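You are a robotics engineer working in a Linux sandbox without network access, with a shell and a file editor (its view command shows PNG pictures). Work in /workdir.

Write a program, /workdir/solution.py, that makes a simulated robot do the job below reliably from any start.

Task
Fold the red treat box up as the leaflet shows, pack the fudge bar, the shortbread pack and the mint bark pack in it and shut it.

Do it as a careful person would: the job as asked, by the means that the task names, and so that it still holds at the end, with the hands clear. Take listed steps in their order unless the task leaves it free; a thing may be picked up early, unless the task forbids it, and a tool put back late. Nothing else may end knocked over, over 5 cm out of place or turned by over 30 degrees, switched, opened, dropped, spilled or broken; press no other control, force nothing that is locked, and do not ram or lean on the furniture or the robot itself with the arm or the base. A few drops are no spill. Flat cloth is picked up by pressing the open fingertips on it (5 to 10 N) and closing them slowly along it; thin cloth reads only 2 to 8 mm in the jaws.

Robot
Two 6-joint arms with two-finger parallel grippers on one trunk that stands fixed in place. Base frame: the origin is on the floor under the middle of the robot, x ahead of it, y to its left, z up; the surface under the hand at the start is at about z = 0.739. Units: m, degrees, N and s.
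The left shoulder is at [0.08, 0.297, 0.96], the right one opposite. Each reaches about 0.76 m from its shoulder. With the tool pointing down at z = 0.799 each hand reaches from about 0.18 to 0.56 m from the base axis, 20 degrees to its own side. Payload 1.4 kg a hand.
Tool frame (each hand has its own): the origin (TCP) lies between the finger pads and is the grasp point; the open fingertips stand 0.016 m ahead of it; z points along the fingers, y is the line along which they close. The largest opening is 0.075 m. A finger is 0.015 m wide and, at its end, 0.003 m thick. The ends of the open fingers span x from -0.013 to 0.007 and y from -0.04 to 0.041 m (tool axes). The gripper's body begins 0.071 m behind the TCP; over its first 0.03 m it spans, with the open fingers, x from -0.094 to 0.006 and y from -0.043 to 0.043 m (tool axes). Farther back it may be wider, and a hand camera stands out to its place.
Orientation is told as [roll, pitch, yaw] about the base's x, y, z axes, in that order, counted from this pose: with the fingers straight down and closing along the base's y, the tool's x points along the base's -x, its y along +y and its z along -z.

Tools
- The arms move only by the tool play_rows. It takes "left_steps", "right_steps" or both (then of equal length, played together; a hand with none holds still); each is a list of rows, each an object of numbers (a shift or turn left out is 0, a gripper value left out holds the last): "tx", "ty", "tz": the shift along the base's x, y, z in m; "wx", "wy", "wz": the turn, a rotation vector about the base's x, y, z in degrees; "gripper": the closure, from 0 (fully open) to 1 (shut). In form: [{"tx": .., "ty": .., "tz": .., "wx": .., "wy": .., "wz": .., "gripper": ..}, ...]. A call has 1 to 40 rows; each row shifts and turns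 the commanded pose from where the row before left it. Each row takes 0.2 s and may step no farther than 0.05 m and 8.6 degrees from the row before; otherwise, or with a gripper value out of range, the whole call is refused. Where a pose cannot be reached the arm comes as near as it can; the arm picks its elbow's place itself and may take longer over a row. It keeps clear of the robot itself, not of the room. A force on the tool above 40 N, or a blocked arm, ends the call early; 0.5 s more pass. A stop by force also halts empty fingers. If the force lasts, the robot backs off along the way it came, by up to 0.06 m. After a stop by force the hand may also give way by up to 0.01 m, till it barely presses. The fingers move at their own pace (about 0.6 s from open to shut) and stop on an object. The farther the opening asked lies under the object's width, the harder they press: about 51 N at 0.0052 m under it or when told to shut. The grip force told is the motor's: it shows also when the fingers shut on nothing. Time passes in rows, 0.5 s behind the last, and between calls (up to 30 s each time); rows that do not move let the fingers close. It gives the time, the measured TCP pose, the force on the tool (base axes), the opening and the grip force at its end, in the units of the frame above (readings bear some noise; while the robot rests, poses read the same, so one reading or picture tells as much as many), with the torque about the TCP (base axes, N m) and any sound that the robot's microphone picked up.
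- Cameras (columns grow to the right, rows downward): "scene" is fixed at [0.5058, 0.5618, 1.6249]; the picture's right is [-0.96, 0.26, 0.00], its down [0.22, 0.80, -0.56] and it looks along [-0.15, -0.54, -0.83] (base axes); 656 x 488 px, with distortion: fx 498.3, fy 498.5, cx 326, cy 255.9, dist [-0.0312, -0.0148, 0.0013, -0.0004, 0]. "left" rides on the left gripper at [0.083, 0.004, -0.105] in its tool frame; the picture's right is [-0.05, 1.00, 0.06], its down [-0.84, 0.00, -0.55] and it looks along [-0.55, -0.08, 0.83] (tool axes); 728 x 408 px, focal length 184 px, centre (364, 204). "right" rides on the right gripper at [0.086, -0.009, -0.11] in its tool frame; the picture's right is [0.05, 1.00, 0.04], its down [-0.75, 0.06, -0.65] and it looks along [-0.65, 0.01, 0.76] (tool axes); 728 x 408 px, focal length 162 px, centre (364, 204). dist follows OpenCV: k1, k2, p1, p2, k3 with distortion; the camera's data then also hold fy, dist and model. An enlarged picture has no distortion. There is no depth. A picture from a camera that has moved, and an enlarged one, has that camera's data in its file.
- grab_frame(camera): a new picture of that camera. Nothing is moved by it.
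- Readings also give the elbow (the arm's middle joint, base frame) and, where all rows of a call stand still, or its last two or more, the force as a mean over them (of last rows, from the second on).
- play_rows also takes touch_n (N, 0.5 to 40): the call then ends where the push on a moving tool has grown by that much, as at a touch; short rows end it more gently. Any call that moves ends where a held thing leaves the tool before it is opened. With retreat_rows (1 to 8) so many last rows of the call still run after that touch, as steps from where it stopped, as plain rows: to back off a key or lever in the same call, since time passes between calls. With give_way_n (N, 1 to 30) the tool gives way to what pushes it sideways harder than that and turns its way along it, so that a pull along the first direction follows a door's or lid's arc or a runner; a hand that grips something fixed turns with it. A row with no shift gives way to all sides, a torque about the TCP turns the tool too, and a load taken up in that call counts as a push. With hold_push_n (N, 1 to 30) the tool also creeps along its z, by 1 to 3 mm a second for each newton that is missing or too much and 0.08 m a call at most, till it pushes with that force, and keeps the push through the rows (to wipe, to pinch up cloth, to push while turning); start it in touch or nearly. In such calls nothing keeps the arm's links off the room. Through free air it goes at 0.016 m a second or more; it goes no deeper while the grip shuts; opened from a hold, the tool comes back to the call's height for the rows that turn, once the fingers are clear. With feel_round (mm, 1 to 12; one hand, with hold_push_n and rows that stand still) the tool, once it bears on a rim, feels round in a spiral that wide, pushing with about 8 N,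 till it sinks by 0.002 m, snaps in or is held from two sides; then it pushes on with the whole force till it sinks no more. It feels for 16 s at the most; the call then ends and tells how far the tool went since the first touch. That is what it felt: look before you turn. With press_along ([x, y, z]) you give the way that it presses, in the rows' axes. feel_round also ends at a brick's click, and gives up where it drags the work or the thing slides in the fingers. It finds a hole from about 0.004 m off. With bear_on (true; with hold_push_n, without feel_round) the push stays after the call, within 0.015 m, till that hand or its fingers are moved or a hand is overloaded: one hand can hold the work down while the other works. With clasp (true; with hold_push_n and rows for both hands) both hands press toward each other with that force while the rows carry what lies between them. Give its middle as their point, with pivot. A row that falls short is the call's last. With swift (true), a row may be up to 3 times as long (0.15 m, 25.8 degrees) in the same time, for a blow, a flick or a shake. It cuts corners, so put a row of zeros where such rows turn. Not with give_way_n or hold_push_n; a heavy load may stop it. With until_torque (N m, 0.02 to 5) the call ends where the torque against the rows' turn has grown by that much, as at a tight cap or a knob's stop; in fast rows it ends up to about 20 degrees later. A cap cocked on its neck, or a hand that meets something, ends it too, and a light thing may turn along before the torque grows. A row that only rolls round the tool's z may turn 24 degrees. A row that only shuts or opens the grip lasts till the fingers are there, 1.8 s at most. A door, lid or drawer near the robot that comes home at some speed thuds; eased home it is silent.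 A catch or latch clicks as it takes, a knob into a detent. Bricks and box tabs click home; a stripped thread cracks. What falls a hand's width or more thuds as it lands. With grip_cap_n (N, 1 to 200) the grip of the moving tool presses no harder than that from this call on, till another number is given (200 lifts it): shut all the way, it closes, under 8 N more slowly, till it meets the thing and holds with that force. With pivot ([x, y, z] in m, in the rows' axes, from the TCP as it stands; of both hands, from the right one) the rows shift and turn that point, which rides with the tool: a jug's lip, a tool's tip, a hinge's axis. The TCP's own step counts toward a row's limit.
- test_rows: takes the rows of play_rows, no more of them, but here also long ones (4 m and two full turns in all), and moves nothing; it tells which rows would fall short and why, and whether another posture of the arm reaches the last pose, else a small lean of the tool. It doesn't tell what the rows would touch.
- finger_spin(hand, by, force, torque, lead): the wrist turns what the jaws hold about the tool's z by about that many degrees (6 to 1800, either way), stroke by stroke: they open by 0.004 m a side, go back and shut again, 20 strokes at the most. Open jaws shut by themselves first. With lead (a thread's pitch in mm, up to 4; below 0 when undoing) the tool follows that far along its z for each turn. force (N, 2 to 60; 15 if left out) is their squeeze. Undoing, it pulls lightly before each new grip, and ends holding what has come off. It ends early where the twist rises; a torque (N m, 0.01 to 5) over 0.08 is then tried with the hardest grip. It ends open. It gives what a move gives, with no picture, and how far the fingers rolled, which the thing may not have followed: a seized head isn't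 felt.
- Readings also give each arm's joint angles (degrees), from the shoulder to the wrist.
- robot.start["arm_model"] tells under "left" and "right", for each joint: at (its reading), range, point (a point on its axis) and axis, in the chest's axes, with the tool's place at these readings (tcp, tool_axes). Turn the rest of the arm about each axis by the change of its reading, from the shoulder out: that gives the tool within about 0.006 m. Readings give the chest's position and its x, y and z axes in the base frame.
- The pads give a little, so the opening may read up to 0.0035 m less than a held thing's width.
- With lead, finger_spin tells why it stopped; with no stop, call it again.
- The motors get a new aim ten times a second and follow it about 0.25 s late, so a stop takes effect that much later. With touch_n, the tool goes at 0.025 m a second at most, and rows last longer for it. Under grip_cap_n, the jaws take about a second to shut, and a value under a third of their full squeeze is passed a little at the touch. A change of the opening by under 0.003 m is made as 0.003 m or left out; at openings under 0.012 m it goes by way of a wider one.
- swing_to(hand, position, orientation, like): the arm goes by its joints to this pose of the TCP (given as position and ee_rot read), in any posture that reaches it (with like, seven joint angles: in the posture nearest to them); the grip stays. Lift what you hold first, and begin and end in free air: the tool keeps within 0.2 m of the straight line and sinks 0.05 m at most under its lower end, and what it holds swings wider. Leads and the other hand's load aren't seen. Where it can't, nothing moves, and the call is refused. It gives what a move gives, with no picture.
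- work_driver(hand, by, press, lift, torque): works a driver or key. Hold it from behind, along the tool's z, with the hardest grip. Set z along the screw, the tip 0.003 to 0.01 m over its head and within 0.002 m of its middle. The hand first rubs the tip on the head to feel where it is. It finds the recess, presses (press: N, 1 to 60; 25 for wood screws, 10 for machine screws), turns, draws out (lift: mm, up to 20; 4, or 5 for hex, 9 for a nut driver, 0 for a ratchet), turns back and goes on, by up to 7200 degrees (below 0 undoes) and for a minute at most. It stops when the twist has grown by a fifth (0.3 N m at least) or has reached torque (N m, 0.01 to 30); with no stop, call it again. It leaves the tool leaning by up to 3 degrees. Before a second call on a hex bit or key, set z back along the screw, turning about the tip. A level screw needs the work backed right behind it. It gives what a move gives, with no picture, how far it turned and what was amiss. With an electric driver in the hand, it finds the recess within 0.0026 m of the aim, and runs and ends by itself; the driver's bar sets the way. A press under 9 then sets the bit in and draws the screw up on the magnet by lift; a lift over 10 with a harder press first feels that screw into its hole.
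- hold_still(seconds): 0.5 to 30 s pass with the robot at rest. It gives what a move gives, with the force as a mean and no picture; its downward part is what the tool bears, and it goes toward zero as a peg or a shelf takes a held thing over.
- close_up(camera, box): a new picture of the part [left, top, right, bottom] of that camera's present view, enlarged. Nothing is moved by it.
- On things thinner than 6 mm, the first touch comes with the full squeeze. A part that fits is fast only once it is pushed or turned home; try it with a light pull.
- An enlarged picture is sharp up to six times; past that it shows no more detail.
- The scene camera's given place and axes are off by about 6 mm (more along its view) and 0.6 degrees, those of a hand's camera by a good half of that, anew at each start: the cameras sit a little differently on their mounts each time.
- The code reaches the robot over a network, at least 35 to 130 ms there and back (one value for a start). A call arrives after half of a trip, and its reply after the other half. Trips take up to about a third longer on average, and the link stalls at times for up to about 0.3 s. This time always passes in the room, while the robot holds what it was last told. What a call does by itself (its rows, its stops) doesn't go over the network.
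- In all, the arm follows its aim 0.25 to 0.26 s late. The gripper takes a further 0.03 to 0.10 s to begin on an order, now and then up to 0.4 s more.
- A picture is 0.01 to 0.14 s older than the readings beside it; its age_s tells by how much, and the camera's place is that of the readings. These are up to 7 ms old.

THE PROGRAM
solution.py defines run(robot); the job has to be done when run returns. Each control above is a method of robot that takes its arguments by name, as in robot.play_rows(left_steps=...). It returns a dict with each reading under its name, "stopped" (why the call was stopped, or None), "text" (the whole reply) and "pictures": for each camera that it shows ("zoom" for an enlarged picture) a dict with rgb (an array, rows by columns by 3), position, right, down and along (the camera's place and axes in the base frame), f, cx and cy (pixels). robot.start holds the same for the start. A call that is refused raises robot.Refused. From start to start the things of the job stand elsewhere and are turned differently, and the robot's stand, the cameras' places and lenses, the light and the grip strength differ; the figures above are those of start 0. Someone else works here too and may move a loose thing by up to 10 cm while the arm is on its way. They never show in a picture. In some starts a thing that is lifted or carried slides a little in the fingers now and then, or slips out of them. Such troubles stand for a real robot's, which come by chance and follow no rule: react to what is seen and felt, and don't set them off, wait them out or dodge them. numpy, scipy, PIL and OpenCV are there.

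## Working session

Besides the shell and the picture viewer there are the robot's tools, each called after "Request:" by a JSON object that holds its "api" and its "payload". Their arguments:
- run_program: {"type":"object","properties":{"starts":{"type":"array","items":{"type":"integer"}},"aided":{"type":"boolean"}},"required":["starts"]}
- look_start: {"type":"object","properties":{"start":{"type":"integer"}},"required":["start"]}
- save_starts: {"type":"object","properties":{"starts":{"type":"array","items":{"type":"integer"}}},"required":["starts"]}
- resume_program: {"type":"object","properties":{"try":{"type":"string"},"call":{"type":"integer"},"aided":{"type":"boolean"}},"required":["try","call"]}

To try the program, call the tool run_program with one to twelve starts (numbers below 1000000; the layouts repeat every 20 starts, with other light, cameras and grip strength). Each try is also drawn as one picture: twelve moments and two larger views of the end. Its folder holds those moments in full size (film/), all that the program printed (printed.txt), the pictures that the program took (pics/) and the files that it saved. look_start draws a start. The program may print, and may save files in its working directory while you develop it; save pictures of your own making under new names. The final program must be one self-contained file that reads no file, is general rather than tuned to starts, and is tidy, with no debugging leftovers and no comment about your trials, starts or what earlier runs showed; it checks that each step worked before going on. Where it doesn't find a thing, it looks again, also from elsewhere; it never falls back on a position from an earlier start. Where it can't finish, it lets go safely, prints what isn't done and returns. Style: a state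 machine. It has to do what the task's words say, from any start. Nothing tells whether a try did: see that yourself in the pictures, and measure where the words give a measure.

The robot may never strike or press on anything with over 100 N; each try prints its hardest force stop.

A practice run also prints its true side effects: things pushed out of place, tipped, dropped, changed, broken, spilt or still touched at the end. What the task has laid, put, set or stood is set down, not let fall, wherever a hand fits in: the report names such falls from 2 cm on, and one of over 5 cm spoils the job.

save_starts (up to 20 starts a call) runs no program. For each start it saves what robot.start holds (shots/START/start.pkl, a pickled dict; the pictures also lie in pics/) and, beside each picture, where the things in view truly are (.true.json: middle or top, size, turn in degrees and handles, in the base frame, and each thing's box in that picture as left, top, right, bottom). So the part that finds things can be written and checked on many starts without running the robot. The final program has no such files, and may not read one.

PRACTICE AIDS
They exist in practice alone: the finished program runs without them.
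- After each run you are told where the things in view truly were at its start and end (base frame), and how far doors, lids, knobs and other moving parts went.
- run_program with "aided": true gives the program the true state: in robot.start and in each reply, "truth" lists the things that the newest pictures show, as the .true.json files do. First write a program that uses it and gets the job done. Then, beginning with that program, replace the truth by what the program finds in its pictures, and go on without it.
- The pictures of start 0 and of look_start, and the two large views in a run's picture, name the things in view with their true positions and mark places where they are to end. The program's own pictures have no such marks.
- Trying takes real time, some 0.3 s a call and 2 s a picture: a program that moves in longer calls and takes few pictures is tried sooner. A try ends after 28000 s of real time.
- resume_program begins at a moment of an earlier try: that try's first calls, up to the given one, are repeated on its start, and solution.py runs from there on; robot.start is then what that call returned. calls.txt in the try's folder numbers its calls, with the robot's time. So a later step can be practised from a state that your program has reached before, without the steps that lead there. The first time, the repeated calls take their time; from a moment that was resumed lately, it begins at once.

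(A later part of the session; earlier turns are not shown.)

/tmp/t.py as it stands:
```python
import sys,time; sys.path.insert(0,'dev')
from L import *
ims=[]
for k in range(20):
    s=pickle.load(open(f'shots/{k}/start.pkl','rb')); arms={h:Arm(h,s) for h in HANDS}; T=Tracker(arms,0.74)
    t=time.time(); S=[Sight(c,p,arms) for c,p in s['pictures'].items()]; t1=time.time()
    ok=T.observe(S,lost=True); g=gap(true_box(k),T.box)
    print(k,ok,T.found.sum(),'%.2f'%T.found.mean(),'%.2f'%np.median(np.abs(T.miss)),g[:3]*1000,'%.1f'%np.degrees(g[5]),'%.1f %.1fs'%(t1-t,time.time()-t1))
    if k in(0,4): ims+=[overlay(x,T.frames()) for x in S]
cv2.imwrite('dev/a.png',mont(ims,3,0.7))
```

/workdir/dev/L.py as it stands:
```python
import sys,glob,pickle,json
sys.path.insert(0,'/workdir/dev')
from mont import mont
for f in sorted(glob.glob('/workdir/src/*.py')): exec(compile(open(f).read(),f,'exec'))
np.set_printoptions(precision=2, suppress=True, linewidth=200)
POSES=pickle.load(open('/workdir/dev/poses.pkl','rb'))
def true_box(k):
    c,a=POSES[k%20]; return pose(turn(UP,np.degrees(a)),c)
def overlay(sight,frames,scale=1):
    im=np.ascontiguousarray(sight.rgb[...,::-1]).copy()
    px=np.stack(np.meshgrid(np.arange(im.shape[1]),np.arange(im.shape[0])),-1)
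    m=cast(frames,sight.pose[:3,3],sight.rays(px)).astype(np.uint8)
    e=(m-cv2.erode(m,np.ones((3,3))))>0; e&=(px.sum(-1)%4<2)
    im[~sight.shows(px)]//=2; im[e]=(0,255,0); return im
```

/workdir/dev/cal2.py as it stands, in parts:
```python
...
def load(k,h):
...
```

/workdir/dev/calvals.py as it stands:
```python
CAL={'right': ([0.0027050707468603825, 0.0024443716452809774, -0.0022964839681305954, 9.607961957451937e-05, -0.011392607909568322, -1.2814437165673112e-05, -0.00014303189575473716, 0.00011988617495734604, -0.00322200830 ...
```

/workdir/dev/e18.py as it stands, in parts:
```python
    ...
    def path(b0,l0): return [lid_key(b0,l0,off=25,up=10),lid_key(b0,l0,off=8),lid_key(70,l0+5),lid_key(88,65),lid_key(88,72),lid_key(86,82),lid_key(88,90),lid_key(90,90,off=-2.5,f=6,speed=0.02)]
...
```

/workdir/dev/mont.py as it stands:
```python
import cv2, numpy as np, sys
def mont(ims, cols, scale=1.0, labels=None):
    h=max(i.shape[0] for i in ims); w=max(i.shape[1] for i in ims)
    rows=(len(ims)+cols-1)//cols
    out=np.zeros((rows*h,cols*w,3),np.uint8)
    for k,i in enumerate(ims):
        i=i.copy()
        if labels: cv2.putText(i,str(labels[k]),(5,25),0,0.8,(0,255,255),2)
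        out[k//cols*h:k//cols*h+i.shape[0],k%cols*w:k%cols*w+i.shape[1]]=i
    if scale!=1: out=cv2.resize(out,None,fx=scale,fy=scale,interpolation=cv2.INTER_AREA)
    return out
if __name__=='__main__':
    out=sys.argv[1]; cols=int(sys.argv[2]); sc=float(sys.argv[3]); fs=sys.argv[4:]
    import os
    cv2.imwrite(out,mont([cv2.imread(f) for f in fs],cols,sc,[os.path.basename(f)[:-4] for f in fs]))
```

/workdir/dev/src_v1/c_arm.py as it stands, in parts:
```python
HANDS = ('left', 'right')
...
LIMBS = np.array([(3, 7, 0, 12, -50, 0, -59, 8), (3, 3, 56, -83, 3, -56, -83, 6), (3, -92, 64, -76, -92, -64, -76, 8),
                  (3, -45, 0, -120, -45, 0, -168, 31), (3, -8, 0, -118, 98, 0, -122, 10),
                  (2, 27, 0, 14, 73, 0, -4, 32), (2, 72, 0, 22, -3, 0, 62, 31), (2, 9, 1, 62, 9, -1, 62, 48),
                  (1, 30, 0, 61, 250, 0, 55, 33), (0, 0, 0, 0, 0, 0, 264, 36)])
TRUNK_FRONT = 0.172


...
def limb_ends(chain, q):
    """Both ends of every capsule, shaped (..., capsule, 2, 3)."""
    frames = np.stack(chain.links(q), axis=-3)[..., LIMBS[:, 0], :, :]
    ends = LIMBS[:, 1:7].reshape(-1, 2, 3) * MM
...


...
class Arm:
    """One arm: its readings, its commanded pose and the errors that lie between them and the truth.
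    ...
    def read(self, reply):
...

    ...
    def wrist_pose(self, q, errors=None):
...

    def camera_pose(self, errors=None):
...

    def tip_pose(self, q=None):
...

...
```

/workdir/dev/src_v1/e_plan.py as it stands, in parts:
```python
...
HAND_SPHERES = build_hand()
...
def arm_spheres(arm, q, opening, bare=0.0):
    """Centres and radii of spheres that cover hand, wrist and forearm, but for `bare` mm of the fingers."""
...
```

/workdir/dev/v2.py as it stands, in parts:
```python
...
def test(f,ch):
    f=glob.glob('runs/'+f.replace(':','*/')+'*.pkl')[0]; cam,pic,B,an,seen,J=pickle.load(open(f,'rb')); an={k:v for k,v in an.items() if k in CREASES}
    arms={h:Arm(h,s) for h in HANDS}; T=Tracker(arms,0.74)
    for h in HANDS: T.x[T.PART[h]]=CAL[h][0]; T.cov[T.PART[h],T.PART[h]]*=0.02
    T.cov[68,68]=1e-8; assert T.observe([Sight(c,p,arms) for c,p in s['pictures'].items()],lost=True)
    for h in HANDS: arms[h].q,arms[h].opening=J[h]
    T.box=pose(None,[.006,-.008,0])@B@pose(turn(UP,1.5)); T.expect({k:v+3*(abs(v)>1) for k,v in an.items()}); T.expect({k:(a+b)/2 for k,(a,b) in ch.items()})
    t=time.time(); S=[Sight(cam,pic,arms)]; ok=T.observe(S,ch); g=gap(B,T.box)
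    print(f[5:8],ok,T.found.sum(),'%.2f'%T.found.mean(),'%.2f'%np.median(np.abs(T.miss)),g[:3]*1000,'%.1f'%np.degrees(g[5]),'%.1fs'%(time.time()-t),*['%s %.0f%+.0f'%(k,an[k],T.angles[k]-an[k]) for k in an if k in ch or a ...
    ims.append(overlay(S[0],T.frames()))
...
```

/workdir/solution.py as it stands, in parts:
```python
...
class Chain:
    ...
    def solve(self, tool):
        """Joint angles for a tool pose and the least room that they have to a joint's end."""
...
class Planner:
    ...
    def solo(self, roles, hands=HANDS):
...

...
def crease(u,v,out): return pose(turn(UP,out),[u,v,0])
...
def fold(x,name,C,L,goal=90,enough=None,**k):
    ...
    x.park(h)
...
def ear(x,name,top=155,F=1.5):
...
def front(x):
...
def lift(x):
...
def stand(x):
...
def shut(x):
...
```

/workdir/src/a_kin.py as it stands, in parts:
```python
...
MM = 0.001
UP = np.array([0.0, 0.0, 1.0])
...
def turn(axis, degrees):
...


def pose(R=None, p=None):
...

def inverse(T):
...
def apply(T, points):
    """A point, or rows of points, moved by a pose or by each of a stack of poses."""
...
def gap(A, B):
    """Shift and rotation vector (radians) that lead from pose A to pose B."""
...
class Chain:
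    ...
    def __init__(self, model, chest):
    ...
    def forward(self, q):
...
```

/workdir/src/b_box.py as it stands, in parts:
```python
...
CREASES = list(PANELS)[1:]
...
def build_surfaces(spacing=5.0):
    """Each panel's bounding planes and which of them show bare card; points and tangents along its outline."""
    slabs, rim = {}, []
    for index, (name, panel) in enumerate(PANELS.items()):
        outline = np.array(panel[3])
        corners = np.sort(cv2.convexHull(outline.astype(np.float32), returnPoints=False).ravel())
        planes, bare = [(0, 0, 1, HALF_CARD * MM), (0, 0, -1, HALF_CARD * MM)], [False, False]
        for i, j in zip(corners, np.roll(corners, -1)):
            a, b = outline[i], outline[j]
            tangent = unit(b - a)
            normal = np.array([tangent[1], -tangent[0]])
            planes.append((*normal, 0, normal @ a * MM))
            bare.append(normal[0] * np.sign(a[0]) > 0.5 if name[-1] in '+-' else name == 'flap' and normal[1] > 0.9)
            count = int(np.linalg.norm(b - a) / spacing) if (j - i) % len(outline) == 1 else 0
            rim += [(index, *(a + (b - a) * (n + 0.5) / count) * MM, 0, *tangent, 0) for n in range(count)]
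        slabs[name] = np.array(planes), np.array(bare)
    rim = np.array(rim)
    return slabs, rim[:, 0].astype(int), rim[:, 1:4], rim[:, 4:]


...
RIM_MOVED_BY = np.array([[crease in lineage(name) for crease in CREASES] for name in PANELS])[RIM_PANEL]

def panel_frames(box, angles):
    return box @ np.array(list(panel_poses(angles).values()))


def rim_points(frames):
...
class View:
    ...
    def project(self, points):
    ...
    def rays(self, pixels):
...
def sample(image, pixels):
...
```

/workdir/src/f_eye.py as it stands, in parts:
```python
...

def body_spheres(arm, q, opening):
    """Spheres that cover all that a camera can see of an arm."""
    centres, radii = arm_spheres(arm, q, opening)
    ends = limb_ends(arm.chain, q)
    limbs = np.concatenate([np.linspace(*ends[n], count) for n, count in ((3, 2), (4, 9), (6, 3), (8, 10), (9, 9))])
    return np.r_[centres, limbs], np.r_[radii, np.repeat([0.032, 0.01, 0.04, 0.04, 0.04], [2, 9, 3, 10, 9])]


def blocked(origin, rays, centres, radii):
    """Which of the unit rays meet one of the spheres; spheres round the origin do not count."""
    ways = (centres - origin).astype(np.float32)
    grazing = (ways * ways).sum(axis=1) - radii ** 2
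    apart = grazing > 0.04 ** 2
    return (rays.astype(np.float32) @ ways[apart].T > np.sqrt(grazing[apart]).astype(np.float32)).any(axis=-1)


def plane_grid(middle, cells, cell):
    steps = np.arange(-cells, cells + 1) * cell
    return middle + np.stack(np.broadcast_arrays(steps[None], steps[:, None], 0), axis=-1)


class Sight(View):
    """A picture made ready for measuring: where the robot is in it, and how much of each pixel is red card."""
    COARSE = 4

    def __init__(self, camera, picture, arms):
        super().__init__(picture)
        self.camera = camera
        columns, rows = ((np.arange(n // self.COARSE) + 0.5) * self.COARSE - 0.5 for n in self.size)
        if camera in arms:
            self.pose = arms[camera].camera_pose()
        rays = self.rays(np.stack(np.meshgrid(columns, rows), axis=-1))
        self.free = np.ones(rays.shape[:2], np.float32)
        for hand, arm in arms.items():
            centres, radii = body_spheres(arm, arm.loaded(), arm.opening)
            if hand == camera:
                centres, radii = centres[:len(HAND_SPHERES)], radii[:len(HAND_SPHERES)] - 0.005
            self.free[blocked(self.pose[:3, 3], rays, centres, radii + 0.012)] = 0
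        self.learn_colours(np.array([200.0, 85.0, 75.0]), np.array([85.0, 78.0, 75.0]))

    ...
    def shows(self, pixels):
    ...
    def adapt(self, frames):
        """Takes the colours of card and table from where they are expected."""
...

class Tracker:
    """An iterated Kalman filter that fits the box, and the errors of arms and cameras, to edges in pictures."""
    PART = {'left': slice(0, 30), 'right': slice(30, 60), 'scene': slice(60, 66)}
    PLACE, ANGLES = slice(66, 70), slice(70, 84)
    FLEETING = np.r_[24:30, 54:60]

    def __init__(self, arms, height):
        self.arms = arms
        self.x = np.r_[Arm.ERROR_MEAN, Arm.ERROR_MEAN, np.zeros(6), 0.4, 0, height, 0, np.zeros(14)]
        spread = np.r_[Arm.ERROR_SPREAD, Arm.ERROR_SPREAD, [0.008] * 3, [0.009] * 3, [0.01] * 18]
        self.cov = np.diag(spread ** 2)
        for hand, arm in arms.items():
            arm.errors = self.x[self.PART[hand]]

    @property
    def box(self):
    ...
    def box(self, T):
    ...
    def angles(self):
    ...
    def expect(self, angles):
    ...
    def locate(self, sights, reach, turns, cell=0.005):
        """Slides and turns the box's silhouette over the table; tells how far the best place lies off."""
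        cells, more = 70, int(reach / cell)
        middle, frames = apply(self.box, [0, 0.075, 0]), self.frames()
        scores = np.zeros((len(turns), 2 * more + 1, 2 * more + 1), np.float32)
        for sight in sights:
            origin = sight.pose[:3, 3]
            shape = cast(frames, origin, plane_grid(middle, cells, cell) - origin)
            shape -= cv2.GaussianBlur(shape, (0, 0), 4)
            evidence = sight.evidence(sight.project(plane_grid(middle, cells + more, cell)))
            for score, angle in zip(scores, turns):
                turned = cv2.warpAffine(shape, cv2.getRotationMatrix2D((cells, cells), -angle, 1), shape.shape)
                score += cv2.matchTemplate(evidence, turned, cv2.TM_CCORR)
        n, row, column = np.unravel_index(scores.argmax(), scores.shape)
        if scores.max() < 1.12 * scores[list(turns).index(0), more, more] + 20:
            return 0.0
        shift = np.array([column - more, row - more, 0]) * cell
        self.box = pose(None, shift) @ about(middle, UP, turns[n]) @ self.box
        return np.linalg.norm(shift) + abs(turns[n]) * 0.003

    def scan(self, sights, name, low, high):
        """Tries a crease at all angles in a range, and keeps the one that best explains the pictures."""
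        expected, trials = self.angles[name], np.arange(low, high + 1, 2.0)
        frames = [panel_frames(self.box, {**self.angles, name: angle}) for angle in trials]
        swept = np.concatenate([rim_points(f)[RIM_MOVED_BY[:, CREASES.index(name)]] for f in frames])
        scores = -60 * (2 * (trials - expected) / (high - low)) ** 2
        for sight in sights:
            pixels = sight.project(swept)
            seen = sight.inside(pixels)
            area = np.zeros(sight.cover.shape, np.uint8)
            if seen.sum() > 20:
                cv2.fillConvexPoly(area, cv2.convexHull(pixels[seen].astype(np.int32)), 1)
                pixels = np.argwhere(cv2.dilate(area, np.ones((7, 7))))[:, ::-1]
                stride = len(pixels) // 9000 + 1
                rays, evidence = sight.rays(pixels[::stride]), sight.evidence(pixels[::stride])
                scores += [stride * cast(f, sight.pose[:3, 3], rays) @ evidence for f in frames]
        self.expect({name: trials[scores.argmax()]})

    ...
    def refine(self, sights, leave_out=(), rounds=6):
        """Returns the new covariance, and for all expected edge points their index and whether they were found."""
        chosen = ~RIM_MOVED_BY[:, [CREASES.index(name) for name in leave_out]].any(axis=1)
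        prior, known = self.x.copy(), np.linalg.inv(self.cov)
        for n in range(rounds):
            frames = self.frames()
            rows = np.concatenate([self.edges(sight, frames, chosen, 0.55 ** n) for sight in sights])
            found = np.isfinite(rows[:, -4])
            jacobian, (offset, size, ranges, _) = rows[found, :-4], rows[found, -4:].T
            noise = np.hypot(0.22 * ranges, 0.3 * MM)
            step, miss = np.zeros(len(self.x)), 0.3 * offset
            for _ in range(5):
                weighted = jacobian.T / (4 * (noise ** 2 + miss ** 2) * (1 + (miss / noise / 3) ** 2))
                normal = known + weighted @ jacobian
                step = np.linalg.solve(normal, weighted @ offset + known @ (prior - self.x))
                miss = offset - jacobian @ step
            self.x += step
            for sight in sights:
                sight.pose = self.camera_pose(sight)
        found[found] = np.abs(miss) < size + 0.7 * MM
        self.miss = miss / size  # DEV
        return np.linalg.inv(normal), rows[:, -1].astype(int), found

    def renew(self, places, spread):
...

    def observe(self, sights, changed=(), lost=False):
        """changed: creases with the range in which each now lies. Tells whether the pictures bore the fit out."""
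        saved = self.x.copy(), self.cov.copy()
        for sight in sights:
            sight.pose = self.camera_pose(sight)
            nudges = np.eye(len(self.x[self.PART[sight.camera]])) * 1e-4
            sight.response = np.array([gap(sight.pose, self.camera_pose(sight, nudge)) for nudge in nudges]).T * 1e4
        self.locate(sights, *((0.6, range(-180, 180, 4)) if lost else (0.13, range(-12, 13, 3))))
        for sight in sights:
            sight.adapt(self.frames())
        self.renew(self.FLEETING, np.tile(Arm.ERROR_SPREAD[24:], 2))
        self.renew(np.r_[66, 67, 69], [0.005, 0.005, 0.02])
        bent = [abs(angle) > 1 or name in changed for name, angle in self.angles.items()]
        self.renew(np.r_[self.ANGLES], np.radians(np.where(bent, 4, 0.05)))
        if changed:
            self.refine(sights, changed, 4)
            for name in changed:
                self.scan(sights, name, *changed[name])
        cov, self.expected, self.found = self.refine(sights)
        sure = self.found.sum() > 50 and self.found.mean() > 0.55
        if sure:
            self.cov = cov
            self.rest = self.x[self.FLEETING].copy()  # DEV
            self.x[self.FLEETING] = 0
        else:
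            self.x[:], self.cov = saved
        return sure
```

View /workdir/dev/b.png

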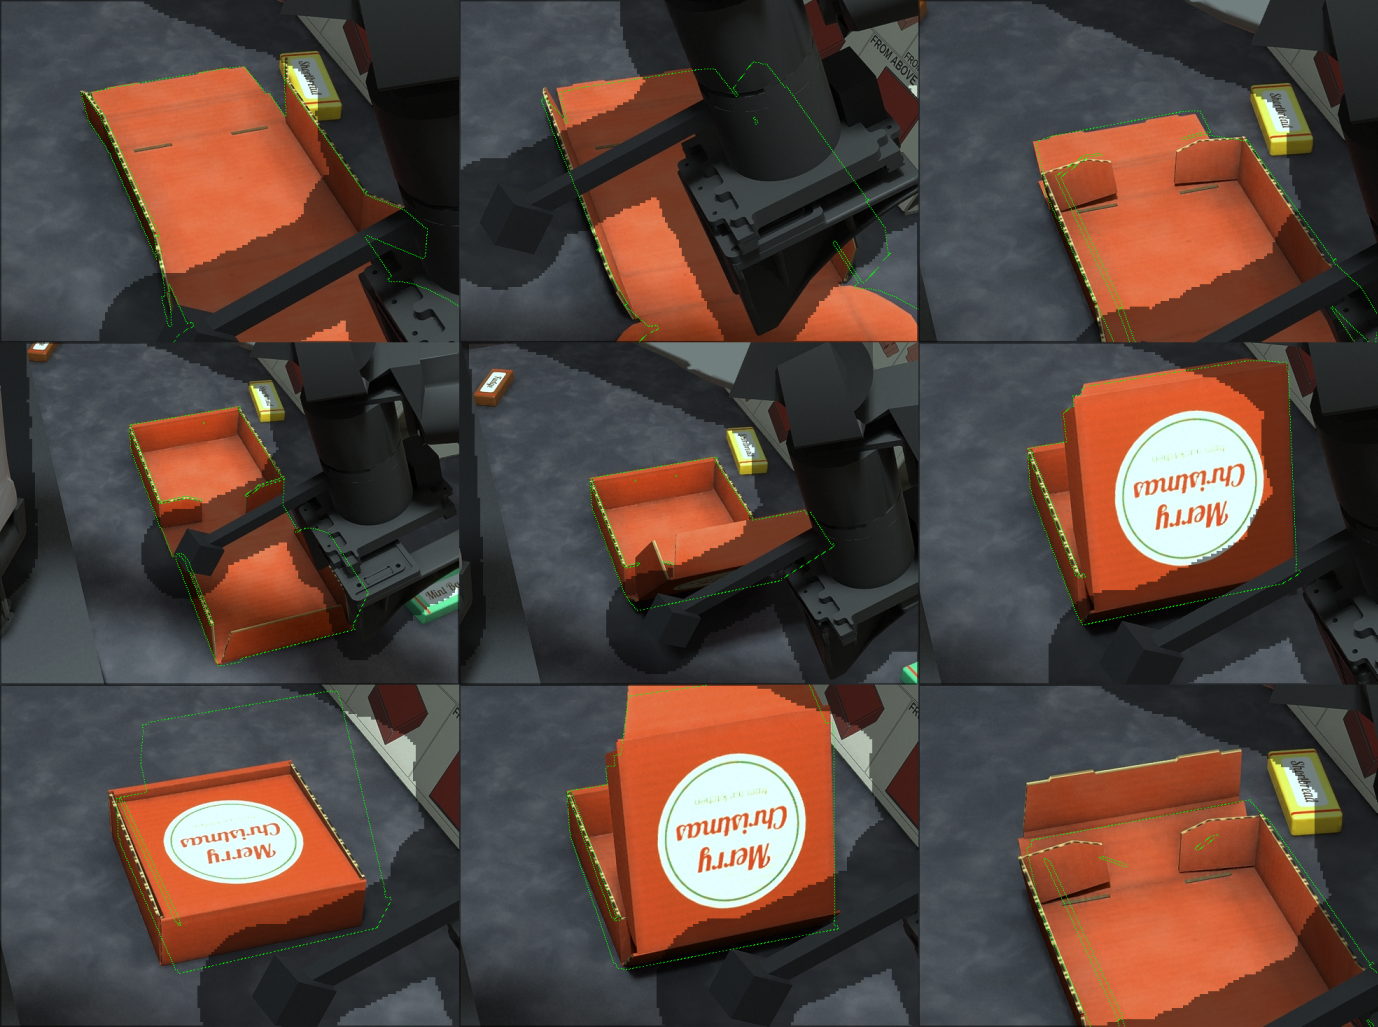

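```bash
cd /workdir && python3 - <<'E'
s=open('src/b_box.py').read()
s=s.replace("""            bare.append(normal[0] * np.sign(a[0]) > 0.5 if name[-1] in '+-' else name == 'flap' and normal[1] > 0.9)
""","""            outward = normal * np.sign(a)
            bare.append(outward[0] > 0.5 if name[-1] in '+-' else name in ('flap', 'inner') and outward[1] > 0.9)
""")
open('src/b_box.py','w').write(s)
s=open('src/f_eye.py').read()
a=s.index('def body_spheres'); b=s.index('def plane_grid')
s=s[:a]+'''def body_spheres(arm, q, opening):
    """Spheres that cover all that a camera can see of an arm."""
    centres, radii = (part[:len(HAND_SPHERES)] for part in arm_spheres(arm, q, opening))
    ends = limb_ends(arm.chain, q)
    limbs = np.concatenate([np.linspace(*ends[n], count) for n, count in enumerate(LIMB_BEADS)])
    true_from_read = arm.wrist_pose(q) @ inverse(arm.chain.forward(q))
    return np.r_[centres, apply(true_from_read, limbs)], np.r_[radii, np.repeat(LIMBS[:, 7] * MM, LIMB_BEADS)]


def blocked(origin, rays, centres, radii):
    """Which of the unit rays meet one of the spheres; spheres round the origin do not count."""
    ways = (centres - origin).astype(np.float32)
    grazing = (ways * ways).sum(axis=1) - radii ** 2
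    apart = grazing > 0.04 ** 2
    return (rays.astype(np.float32) @ ways[apart].T > np.sqrt(grazing[apart]).astype(np.float32)).any(axis=-1)


def behind_trunk(origin, rays):
    """Which of the rays meet the plate that the arms stand on."""
    hidden = False
    for height in PLATE_HEIGHTS:
        reach = (height - origin[..., 2]) / np.minimum(rays[..., 2], -1e-6)
        x, y = origin[..., 0] + reach * rays[..., 0], origin[..., 1] + reach * rays[..., 1]
        hidden |= (reach > 0) & (x < TRUNK_FRONT) & (np.abs(y) < 0.43)
    return hidden


'''+s[b:]
s=s.replace("""        self.free = np.ones(rays.shape[:2], np.float32)
""","""        self.free = 1 - behind_trunk(self.pose[:3, 3], rays).astype(np.float32)
""").replace("""            if hand == camera:
                centres, radii = centres[:len(HAND_SPHERES)], radii[:len(HAND_SPHERES)] - 0.005
            self.free[blocked(self.pose[:3, 3], rays, centres, radii + 0.012)] = 0
""","""            self.free[blocked(self.pose[:3, 3], rays, centres, radii + (0.005 if hand == camera else 0.008))] = 0
""")
s=s.replace("""    def __init__(self, camera, picture, arms):
        super().__init__(picture)
        self.camera = camera
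""","""    def __init__(self, camera, picture, tracker):
        super().__init__(picture)
        self.camera = camera
        self.pose = tracker.camera_pose(self)
        nudges = np.eye(len(tracker.x[tracker.PART[camera]])) * 1e-4
        self.response = np.array([gap(self.pose, tracker.camera_pose(self, nudge)) for nudge in nudges]).T * 1e4
""").replace("""        if camera in arms:
            self.pose = arms[camera].camera_pose()
""","").replace("""        for hand, arm in arms.items():
            centres, radii = body_spheres""","""        for hand, arm in tracker.arms.items():
            centres, radii = body_spheres""")
s=s.replace('''; tells how far the best place lies off."""''',''', and puts the box where it fits best."""''').replace("""        if scores.max() < 1.12 * scores[list(turns).index(0), more, more] + 20:
            return 0.0
""","").replace("        return np.linalg.norm(shift) + abs(turns[n]) * 0.003\n","")
a=s.index('    def scan('); b=s.index('        for sight in sights:\n            pixels = sight.project(swept)')
s=s[:a]+'''    def scan(self, sights, ranges):
        """Tries some creases at all angles in their ranges, and keeps those that best explain the pictures."""
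        step = (2.0, 5.0, 12.0)[len(ranges) - 1]
        trials = np.array(list(itertools.product(*(np.arange(low, high + 1, step) for low, high in ranges.values()))))
        frames = [panel_frames(self.box, {**self.angles, **dict(zip(ranges, trial))}) for trial in trials]
        swept = np.concatenate([rim_points(f)[moved_by(ranges)] for f in frames])
        scores = -240 * (((trials - [self.angles[name] for name in ranges]) / np.ptp(trials, axis=0)) ** 2).sum(axis=1)
'''+s[b:]
s=s.replace("self.expect({name: trials[scores.argmax()]})","self.expect(dict(zip(ranges, trials[scores.argmax()])))")
s=s.replace("chosen = ~RIM_MOVED_BY[:, [CREASES.index(name) for name in leave_out]].any(axis=1)","chosen = ~moved_by(leave_out)")
s=s[:s.index('    def observe(')]+'''    def fit(self, sights, doubts, search):
        """Fits the box from where it is expected, or from where a coarse search puts it."""
        for sight in sights:
            sight.pose = self.camera_pose(sight)
        if search:
            self.locate(sights, *search)
        for sight in sights:
            sight.adapt(self.frames())
        doubted = [name for ranges in doubts for name in ranges]
        bent = [abs(angle) > 1.5 or name in doubted for name, angle in self.angles.items()]
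        self.x[self.ANGLES] *= bent
        self.renew(self.FLEETING, np.tile(Arm.ERROR_SPREAD[24:], 2))
        self.renew(np.r_[66, 67, 69], [0.005, 0.005, 0.02])
        self.renew(np.r_[self.ANGLES], np.radians(np.where(bent, 4, 0.05)))
        if doubts:
            self.refine(sights, doubted, 4)
            for ranges in doubts:
                self.scan(sights, ranges)
        cov, expected, found = self.refine(sights)
        return Fit(found.sum() / (len(found) + 10), self.x.copy(), cov, expected, found)

    def observe(self, sights, doubts=(), lost=False):
        """Takes over the best fit, if the pictures bear it out. doubts: ranges of creases that have changed."""
        x, cov, fits = self.x.copy(), self.cov, []
        for search in self.SEARCHES[2 * lost:]:
            self.x[:], self.cov = x, cov.copy()
            fits.append(self.fit(sights, doubts, search))
            if fits[-1].share > 0.82 and not lost:
                break
        best = max(fits, key=lambda fit: fit.share)
        self.fits = fits  # DEV
        self.x[:], self.cov = (best.x, best.cov) if best.share > 0.6 else (x, cov)
        for sight in sights:
            sight.pose = self.camera_pose(sight)
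        self.rest = self.x[self.FLEETING].copy()  # DEV
        self.x[self.FLEETING] = 0
        return best if best.share > 0.6 else None
'''
s=s.replace("    FLEETING = np.r_[24:30, 54:60]\n","    FLEETING = np.r_[24:30, 54:60]\n    SEARCHES = None, (0.13, range(-12, 13, 3)), (0.6, range(-90, 90, 4)), (0.6, range(90, 270, 4))\n")
s=s.replace("class Tracker:",'''class Fit(NamedTuple):
    """share: how many of the expected edge points were found where the fitted box has them."""
    share: float
    x: np.ndarray
    cov: np.ndarray
    expected: np.ndarray
    found: np.ndarray


class Tracker:''')
open('src/f_eye.py','w').write(s)
s=open('src/b_box.py').read()
s=s.replace("def panel_frames(",'''def moved_by(creases):
    """Which of the outline's points move with any of the creases."""
    return RIM_MOVED_BY[:, [CREASES.index(name) for name in creases]].any(axis=1)


def panel_frames(''')
open('src/b_box.py','w').write(s)
s=open('src/a_kin.py').read(); open('src/a_kin.py','w').write('import itertools\n'+s)
s=open('src/c_arm.py').read()
s=s.replace("TRUNK_FRONT = 0.172\n","LIMB_BEADS = 0, 0, 0, 3, 9, 3, 3, 1, 10, 9\nTRUNK_FRONT = 0.172\nPLATE_HEIGHTS = 0.875, 0.9\n")
open('src/c_arm.py','w').write(s)
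E
sed -i 's/Sight(c,p,arms)/Sight(c,p,T)/; s/Sight(cam,pic,arms)/Sight(cam,pic,T)/' /tmp/t.py dev/v2.py
sed -i "s/print(k,ok,T.found.sum(),'%.2f'%T.found.mean(),/print(k,np.array([f.share for f in T.fits]),/; s/if k in(0,4)/if k in(4,)/" /tmp/t.py; cp /tmp/t.py dev/v1.py; python3 dev/v1.py | cut -c1-16 | tr '\n' ' '
cat > dev/v3.py <<'E'
import sys,time; sys.path.insert(0,'dev')
from L import *
exec(open('dev/calvals.py').read())
for k in (1,11,12):
    start,data,last=pickle.load(open(f'runs/006_start{k}/log.pkl','rb')); s=pickle.load(open(f'shots/{k}/start.pkl','rb'))
    arms={h:Arm(h,s) for h in HANDS}; T=Tracker(arms,0.74); S=[Sight(c,p,T) for c,p in s['pictures'].items()]; T.observe(S,lost=True); sc=[x for x in S if x.camera=='scene']
    for h in HANDS:
        D=[d for d in data if d[0]==h]; a=arms[h]; Q=[]; H=[]; sh=[]
        for d in D: a.read(d[2]); Q.append(a.q)
        Q=np.array(Q)
        for i in np.random.default_rng(0).permutation(24):
            for b in arms.values(): b.read(D[i][2])
            f=T.observe(sc+[Sight(h,D[i][3],T)]); sh.append(f.share if f else 0)
            H.append(apply(inverse(T.box),a.tip_pose(Q)[:,:3,3])*1000)
        print(k,h,'min share %.2f'%min(sh),'rms vs final',np.array([np.sqrt(((H[n]-H[-1])**2).sum(1).mean()) for n in (0,2,4,6,9,14)]),'mount',a.errors[18:21]*1000,'sd',np.sqrt(np.diag(T.cov)[T.PART[h]][18:21])*1000)
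        if k==1:
            r=Arm(h,s); r.errors=np.array(CAL[h][0]); e=H[-1]-apply(inverse(true_box(1)),r.tip_pose(Q)[:,:3,3])*1000; print('  vs CAL',e.mean(0),e.std(0),r.errors[18:21]*1000)
E
echo; python3 dev/v3.py
```

```text
0 [0.38 0.9 ] 0. 1 [0.3 0.9] 0.25 2 [0.34 0.88] 0. 3 [0.35 0.84] 0. 4 [0.34 0.69] 0. 5 [0.86 0.3 ] 0. 6 [0.33 0.86] 0. 7 [0.91 0.33] 0. 8 [0.83 0.34] 0. 9 [0.38 0.89] 0. 10 [0.29 0.88] 0 11 [0.81 0.3 ] 0 12 [0.91 0.41] 0 13 [0.89 0.32] 0 14 [0.35 0.9 ] 0 15 [0.82 0.31] 0 16 [0.34 0.89] 0 17 [0.37 0.9 ] 0 18 [0.3  0.89] 0 19 [0.89 0.36] 0 
1 left min share 0.00 rms vs final [4.58 3.8  1.48 1.68 1.58 1.02] mount [-4.65 -2.51  6.16] sd [0.38 0.83 0.81]
  vs CAL [ 0.47  0.4  -0.61] [0.32 0.37 0.44] [-3.85 -3.42  6.  ]
1 right min share 0.00 rms vs final [3.95 2.7  1.09 1.17 1.5  0.44] mount [-4.32  3.83  1.69] sd [0.34 0.87 0.68]
  vs CAL [0.34 0.29 0.28] [0.18 0.22 0.39] [-3.08  3.93  0.74]
11 left min share 0.81 rms vs final [8.45 2.   0.77 1.59 1.34 0.89] mount [-8.06 -1.6  13.65] sd [0.37 0.83 0.8 ]
11 right min share 0.71 rms vs final [3.33 2.69 1.97 1.73 1.48 0.4 ] mount [-4.81  0.68  3.43] sd [0.36 0.87 0.71]
12 left min share 0.00 rms vs final [4.27 2.67 2.09 1.49 1.05 0.55] mount [-0.61 -6.18 -1.01] sd [0.38 0.89 0.87]
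12 right min share 0.85 rms vs final [3.71 1.21 1.24 1.05 1.26 0.61] mount [ 2.   -0.52 -6.14] sd [0.35 0.9  0.76]
```

View /workdir/dev/a.png

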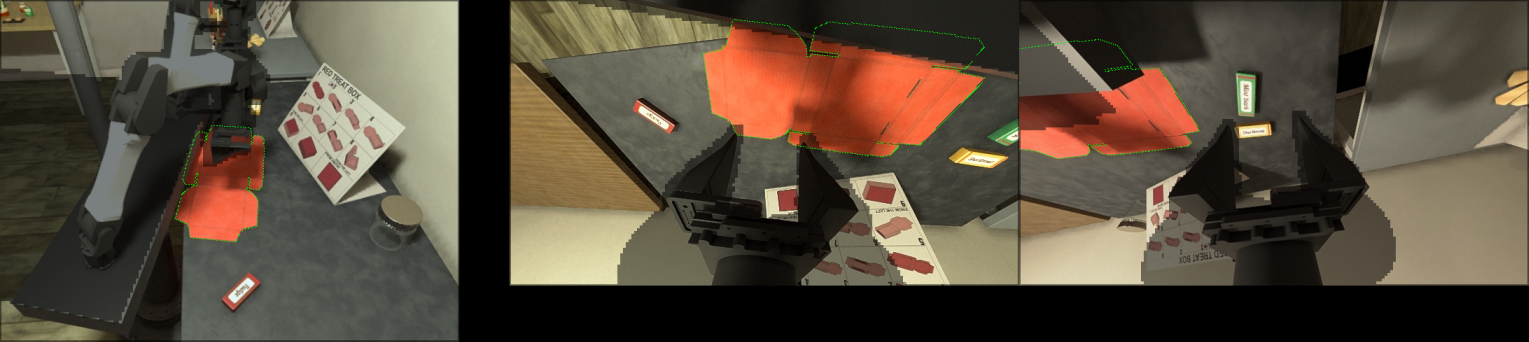

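```bash
cd /workdir
cp solution.py dev/sol_072.py; cat > /tmp/sc.py <<'E'
import sys,os,pickle,time,numpy as np
os.makedirs('/tmp/dry',exist_ok=True); os.chdir('/tmp/dry'); G={'__name__':'__main__'}
exec(open('/workdir/dev/sol_072.py').read(),G); G.pop('RES',None)
class R: start=pickle.load(open('/workdir/shots/1/start.pkl','rb'))
class Done(Exception): pass
x=G['X'](R); x.obstacles=lambda:[]
for a in x.arms.values(): a.errors=a.ERROR_MEAN.copy()
def duet(w,h=None,hands=G['HANDS'],quiet=False,together=False):
    raise Done(x.planner.duet(w,h,together) if h else [x.planner.solo(w,hands)])
x.duet=duet; G['x']=x
ST=[("fold(x,'side-',crease(-86.5,0,180),49)",{'side-':88}),("fold(x,'side+',crease(86.5,-30,0),49,T=34)",{'side+':88}),("ear(x,'front ear-')",{'front ear-':82}),("ear(x,'front ear+')",{'front ear+':82,'inner':10}),("front(x)",{'front':90,'top':90,'inner':90,'front ear+':90,'front ear-':90}),("ear(x,'back ear-')",{'back ear-':82}),("ear(x,'back ear+')",{'back ear+':82}),("fold(x,'wing+',crease(82.2,240,0),40.6,100)",{'wing+':92}),("fold(x,'wing-',crease(-82.2,240,180),40.6,100)",{'wing-':92}),("fold(x,'flap',crease(0,313.8,90),40.2,56)",{'flap':56}),("lift(x)",{'back':16}),("stand(x)",{'back':38,'lid':8}),("shut(x)",{})]
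t=time.time()
for yaw in eval(sys.argv[1]):
  for y in (-.14,-.07,0,.07,.14,.21):
    o=[]
    for X in (.33,.36,.39,.42,.45):
        x.angles.clear(); x.box=G['pose'](G['turn'](G['UP'],yaw),[X,y,0.74]); s=''
        for c,a in ST:
            try: eval(c,G)
            except Done as d: s+=str(min(9,int(-sum(p.merit for p in d.args[0])/3)))
            except G['Trouble']: s+='-'
            x.angles.update(a)
        o.append(s)
    print(yaw,'%5.2f'%y,*o,flush=True)
print(time.time()-t)
E
export OMP_NUM_THREADS=1 OPENBLAS_NUM_THREADS=1; (python3 /tmp/sc.py '[160,180]' > /tmp/o1 & python3 /tmp/sc.py '[200]' > /tmp/o2; wait); cat /tmp/o1 /tmp/o2
```

```text
160 -0.14 020--2----0-3 000---2---0-0 0000--0---0-0 0000--00120-1 0000--00000-2
160 -0.07 020--0----0-- 0001-22---0-1 0000--0---0-0 0000--0002050 0000--00000-1
160  0.00 020--0----0-- 0003-02---0-1 0000-00-0-0-0 0000--0002050 1000--000001-
160  0.07 0-0--0----0-- 0003-02-2-0-1 0000000-0-0-- 1100-30002042 1100--000001-
160  0.14 0-0--0----0-- 0002301-0-0-- 0000000-0---- 0000-0000205- -300--000002-
160  0.21 120--0------- 0003503-0---- 0000-02-0-4-- 0000-00002--- 0010-10000---
180 -0.14 0-0--0--020-3 0-00-010000-0 0000-200000-0 0000-200000-0 0000--01000--
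180 -0.07 0-0--0---20-2 0-023021000-0 00002000000-0 0000-100000-0 1000-20100040
180  0.00 0-0--0---20-0 0-02202100030 0000010000030 1000100000030 -000-10100030
180  0.07 0-0--0--02031 0-01202000030 0000000000030 0000000000030 1010300100030
180  0.14 0-0--0--02332 0-01203000020 0000000000030 001000000003- 00-01001000--
180  0.21 1-0--0--0232- 0-1210210004- 00100000001-- 00-0000000--- 00-0000110---
95.4391508102417
200 -0.14 0-0--0-0001-- 0201-020001-- 0000-000001-- 0000-00200--- -1-0-20--0---
200 -0.07 0-0--0-0000-- 0000-020000-- 0000-011000-- 1010-00-200-- 10-0100--00--
200  0.00 0-0--0-0000-- 0000-031000-- 0000-01-000-0 00-0-00--00-0 10-0000--00--
200  0.07 0-0--0-0000-- 0000-13-000-2 00-0-00--00-0 00-0-00--00-0 00-0000--00-0
200  0.14 0-0--0-00004- 00-1-02--0032 00-0-00--0033 00-0-00--00-- 00-0010--00--
200  0.21 0----0-0000-- 00-1-000000-- 00-0-01--03-- 00-0010--0--- 00-0020--0---
41.9679319858551
```

```bash
cd /workdir && cat > /tmp/t.py <<'E'
import sys,time; sys.path.insert(0,'dev')
from L import *
def sights(k):
    s=pickle.load(open(f'shots/{k}/start.pkl','rb')); arms={h:Arm(h,s) for h in HANDS}; T=Tracker(arms,0.74); S={c:Sight(c,p,T) for c,p in s['pictures'].items()}; T.observe(list(S.values()),lost=True); return S
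def tri(*obs):
    A=0;b=0
    for v,p in obs: d=v.rays(np.array(p,float)); M=np.eye(3)-np.outer(d,d); A=A+M; b=b+M@v.pose[:3,3]
    return np.linalg.solve(A,b)*1000
S0,S4,S9=sights(0),sights(4),sights(9)
print('plate corner',tri((S0['scene'],(519,418)),(S9['scene'],(168,180)),(S4['left'],(134,129))))
print('leaflet foot',tri((S0['scene'],(152,329)),(S0['left'],(275,290))),tri((S0['scene'],(220,174)),(S0['left'],(125,209))),'top',tri((S0['scene'],(133,75)),(S0['left'],(0,345))))
E
python3 /tmp/t.py; cat dev/probe.py | cut -c1-200; cat dev/e14.py | head -5 | cut -c1-200; tail -12 runs/055_start1/solution.py | cut -c1-200;  cat runs/054_start1/out.txt | cut -c1-250
```

```text
plate corner [174.5  419.29 844.77]
leaflet foot [697.7   59.19 811.43] [ 525.01 -308.41  750.17] top [ 657.66 -397.92  976.07]
def probe(x,h,tag):
    a=x.arms[h]; q0=a.aim.copy(); r=[]
    for sg in (1,-1):
        x.rig.play({h:[(q0-sg*np.radians(d),a.jaws,np.zeros(4)) for d in (1.5,3,4,3.5,3,2.5,2,1.5,1,0.5,0)]},rest=1); r.append(np.degrees(a.aim-a.q))
    P(tag,h,'bias',(r[0]+r[1])/2,'under',(r[0]-r[1])/2)
def main(x):
    for h in HANDS:
        probe(x,h,'before'); a=x.arms[h]; T=a.commanded
        r=x.robot.swing_to(hand=h,position=T[:3,3].tolist(),orientation=Rotation.from_matrix(T[:3,:3]@TOOL_DOWN).as_euler('xyz',degrees=True).tolist())
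        if h=='left': P([l for l in r['text'].split('\n') if not l.startswith(('left_','right_','chest'))]); P([l for l in x.rig.reply['text'].split('\n') if not l.startswith(('left_','right_','chest'
        probe(x,h,'after')

def main(x):
    B=x.box.copy(); L,R=x.arms['left'],x.arms['right']
    wk=Part('left',tool([0,0,-1],x=[1,0,0]),None,0,None); hd=Part('right',tool([0,0,-1],x=[0,1,0]),None,0,None)
    def side(l): T=turn([0,1,0],l); return Key([86.5,75,0]+T[:,2]*24,0,(0,0,-12),T)
    for k in rise: x.do(work,k,box=B,tag='rise')
    x.do(hd,hd.role.keys[3],box=B,tag='upright')
    for k in over: x.do(work,k,box=B,tag='over')
    for k in roll[:-1]: x.do(work,k,box=B,tag='roll')
    x.snap('roll',hd.hand)
    x.do(work,roll[-1],box=B,rest=4,tag='pinch'); x.do(work,*free,box=B); x.park(work.hand); let_go(x); x.say('rest',full=True)

def main(x):
    drag(x,(0.39,-0.03,-180))
    fold(x,'inner',crease(0,-144,-90),50,enough=8,T=26)
    ear(x,'front ear-'); ear(x,'front ear+'); x.snap('ears',p=(0,-80,30),size=0.3); x.mark('ears')
    front(x); x.snap('front',p=(0,-80,30),size=0.25); x.mark('front')
plan 0.0s left at(-66 0 2) z(0 0 -100) x(0 -100 0) -0.0;
d20>20 w21 21,23 | 69/12:0 t-2 d21 b2 | 58/8:49 t36 d14 b0 box(365 37 -179) side-=23
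d23>26 w26 25,26 | 70/8:23 t-2 d26 b-0 | 53/0:78 t35 d23 b-0 box(356 35 -179) side-=39
d30>31 w19 28,31 | 64/5:46 t-1 d31 b0 | 40/0:105 t34 d30 b0 | 28/0:119 t35 d31 b-0 | 19/6:137 t36 d29 b0 box(344 30 -178) side-=72
d50>53 w15 49,54 | 55/3:85 t-3 d53 b0 | 58/0:107 t34 d53 b0 | 46/0:122 t35 d54 b0 | 34/3:140 t36 d53 b0 | 24/8:149 t38 d48 b-0 | 15/8:151 t38 d40 b-0 box(341 28 -178) front ear-=-15 side-=86 back ear-=-16
d50>51 w15 50,52 | 52/6:92 t-2 d52 b1 | 44/0:122 t35 d52 b1 | 32/0:141 t36 d52 b1 | 21/8:153 t38 d47 b1 | 14/8:161 t37 d43 b0 box(340 27 -178) front ear-=-38 side-=92 back ear-=-39
plan 0.0s right at(-146 93 75) z(-4 0 -100) x(0 100 0) -0.0;
grip R(-87 59 27) e(-1 -1 -1) F(5 4 1) o2.2/55N box(339 27 -177)
dragged R(-87 60 26) e(4 1 -2) F(9 5 2) o2.2/55N box(399 -2 -180) front ear-=-18
free R(-89 55 70) e(0 -3 -5) F(0 2 -2) o30.1/0N box(399 -2 -180)
plan 0.0s left at(66 -30 2) z(0 17 -98) x(0 -98 -17) -0.5;
d20>20 w21 20,17 | 66/15:0 t-2 d20 b2 | 58/8:48 t35 d15 b2 box(397 0 -179) front ear-=-22 side+=21
d23>17 w19 22,20 | 61/13:22 t-0 d17 b0 | 53/0:64 t35 d14 b-0 box(396 0 -179) front ear-=-23 side+=31
d26>18 w20 25,23 | 59/12:33 t0 d18 b0 | 47/2:81 t36 d16 b0 box(400 1 -179) front ear-=-21 side+=41
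d31>29 w29 31,28 | 63/2:45 t-1 d30 b1 | 40/0:104 t34 d29 b1 | 28/0:118 t35 d28 b1 box(408 5 -180) side+=62
d45>41 w19 46,41 | 57/2:72 t-1 d42 b1 | 50/0:107 t34 d43 b1 | 38/0:122 t35 d43 b1 | 25/7:142 t35 d41 b1 | 20/8:146 t36 d38 b1 box(410 6 -180) front ear+=-7 back ear+=-7 side+=81
```

```bash
cd /workdir && sed -i 's/PLATE_HEIGHTS = 0.875, 0.9/PLATE_HEIGHTS = 0.82, 0.85/' src/c_arm.py && sed -i 's/(x < TRUNK_FRONT) \& (np.abs(y) < 0.43)/(x < TRUNK_FRONT + 0.008) \& (np.abs(y) < 0.43)/' src/f_eye.py && cat >> dev/L.py <<'E'
def true_packs(k):
    N={}
    for f in glob.glob(f'/workdir/shots/{k}/pics/*.true.json'):
        for t in json.load(open(f))['things']:
            if t['name'] in('fudge bar','shortbread pack','mint bark pack'): N[t['name']]=t
    return N
def start_sights(k):
    s=pickle.load(open(f'/workdir/shots/{k}/start.pkl','rb')); arms={h:Arm(h,s) for h in HANDS}; T=Tracker(arms,0.74); S=[Sight(c,p,T) for c,p in s['pictures'].items()]; T.observe(S,lost=True); return T,S
E
cat > /tmp/t.py <<'E'
import sys,time; sys.path.insert(0,'dev')
from L import *
ims={n:[] for n in('fudge bar','shortbread pack','mint bark pack')}; sz={n:[] for n in ims}
for k in range(20):
    T,S=start_sights(k)
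    for n,t in true_packs(k).items():
        sz[n].append(t['size']+[t['tilt']/1000])
        M=T.box@inverse(true_box(k))@pose(turn(UP,t['yaw']),t['centre']); G=apply(M,plane_grid(np.array([0,0,.01]),50,.0014).transpose(1,0,2)[:,22:-22])
        for s in sorted(S,key=lambda s:-s.shows(s.project(G)).mean())[:2]:
            c=sample(s.rgb,s.project(G))/s.table*s.table.mean(); ims[n].append(np.clip(c,0,255).astype(np.uint8)[...,::-1])
cv2.imwrite('dev/a.png',mont(sum(ims.values(),[]),20,1.2))
for n in sz: print(n,np.min(sz[n],0)*1000,np.max(sz[n],0)*1000)
E
python3 /tmp/t.py
```

```text
fudge bar [94. 38. 19.  0.] [108.  43.  22.   0.]
shortbread pack [93. 37. 19.  0.] [106.  42.  21.   0.]
mint bark pack [93. 37. 19.  0.] [106.  42.  21.   0.]
```

View /workdir/dev/a.png

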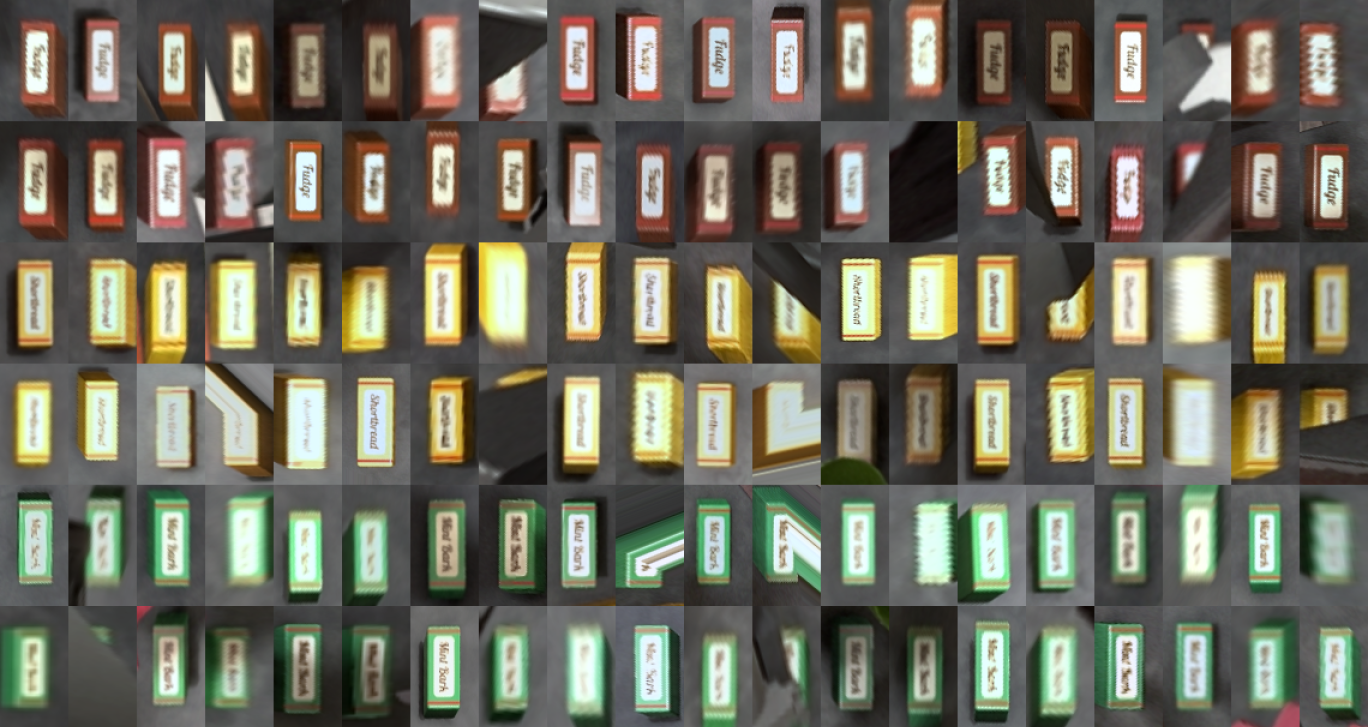

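Request:
{"api": "save_starts", "payload": {"starts": [20,21,22,23,24,25,26,27,28,29,30,31,32,33,34,35,36,37,38,39]}}

```text
shots/20: start.pkl, pics/000_scene.true.json, pics/000_right.true.json, pics/000_left.true.json
shots/21: start.pkl, pics/000_scene.true.json, pics/000_right.true.json, pics/000_left.true.json
shots/22: start.pkl, pics/000_scene.true.json, pics/000_right.true.json, pics/000_left.true.json
shots/23: start.pkl, pics/000_scene.true.json, pics/000_right.true.json, pics/000_left.true.json
shots/24: start.pkl, pics/000_scene.true.json, pics/000_right.true.json, pics/000_left.true.json
shots/25: start.pkl, pics/000_scene.true.json, pics/000_right.true.json, pics/000_left.true.json
shots/26: start.pkl, pics/000_scene.true.json, pics/000_right.true.json, pics/000_left.true.json
shots/27: start.pkl, pics/000_scene.true.json, pics/000_right.true.json, pics/000_left.true.json
shots/28: start.pkl, pics/000_scene.true.json, pics/000_right.true.json, pics/000_left.true.json
shots/29: start.pkl, pics/000_scene.true.json, pics/000_right.true.json, pics/000_left.true.json
shots/30: start.pkl, pics/000_scene.true.json, pics/000_right.true.json, pics/000_left.true.json
shots/31: start.pkl, pics/000_scene.true.json, pics/000_right.true.json, pics/000_left.true.json
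shots/32: start.pkl, pics/000_scene.true.json, pics/000_right.true.json, pics/000_left.true.json
shots/33: start.pkl, pics/000_scene.true.json, pics/000_right.true.json, pics/000_left.true.json
shots/34: start.pkl, pics/000_scene.true.json, pics/000_right.true.json, pics/000_left.true.json
shots/35: start.pkl, pics/000_scene.true.json, pics/000_right.true.json, pics/000_left.true.json
shots/36: start.pkl, pics/000_scene.true.json, pics/000_right.true.json, pics/000_left.true.json
shots/37: start.pkl, pics/000_scene.true.json, pics/000_right.true.json, pics/000_left.true.json
shots/38: start.pkl, pics/000_scene.true.json, pics/000_right.true.json, pics/000_left.true.json
shots/39: start.pkl, pics/000_scene.true.json, pics/000_right.true.json, pics/000_left.true.json
```

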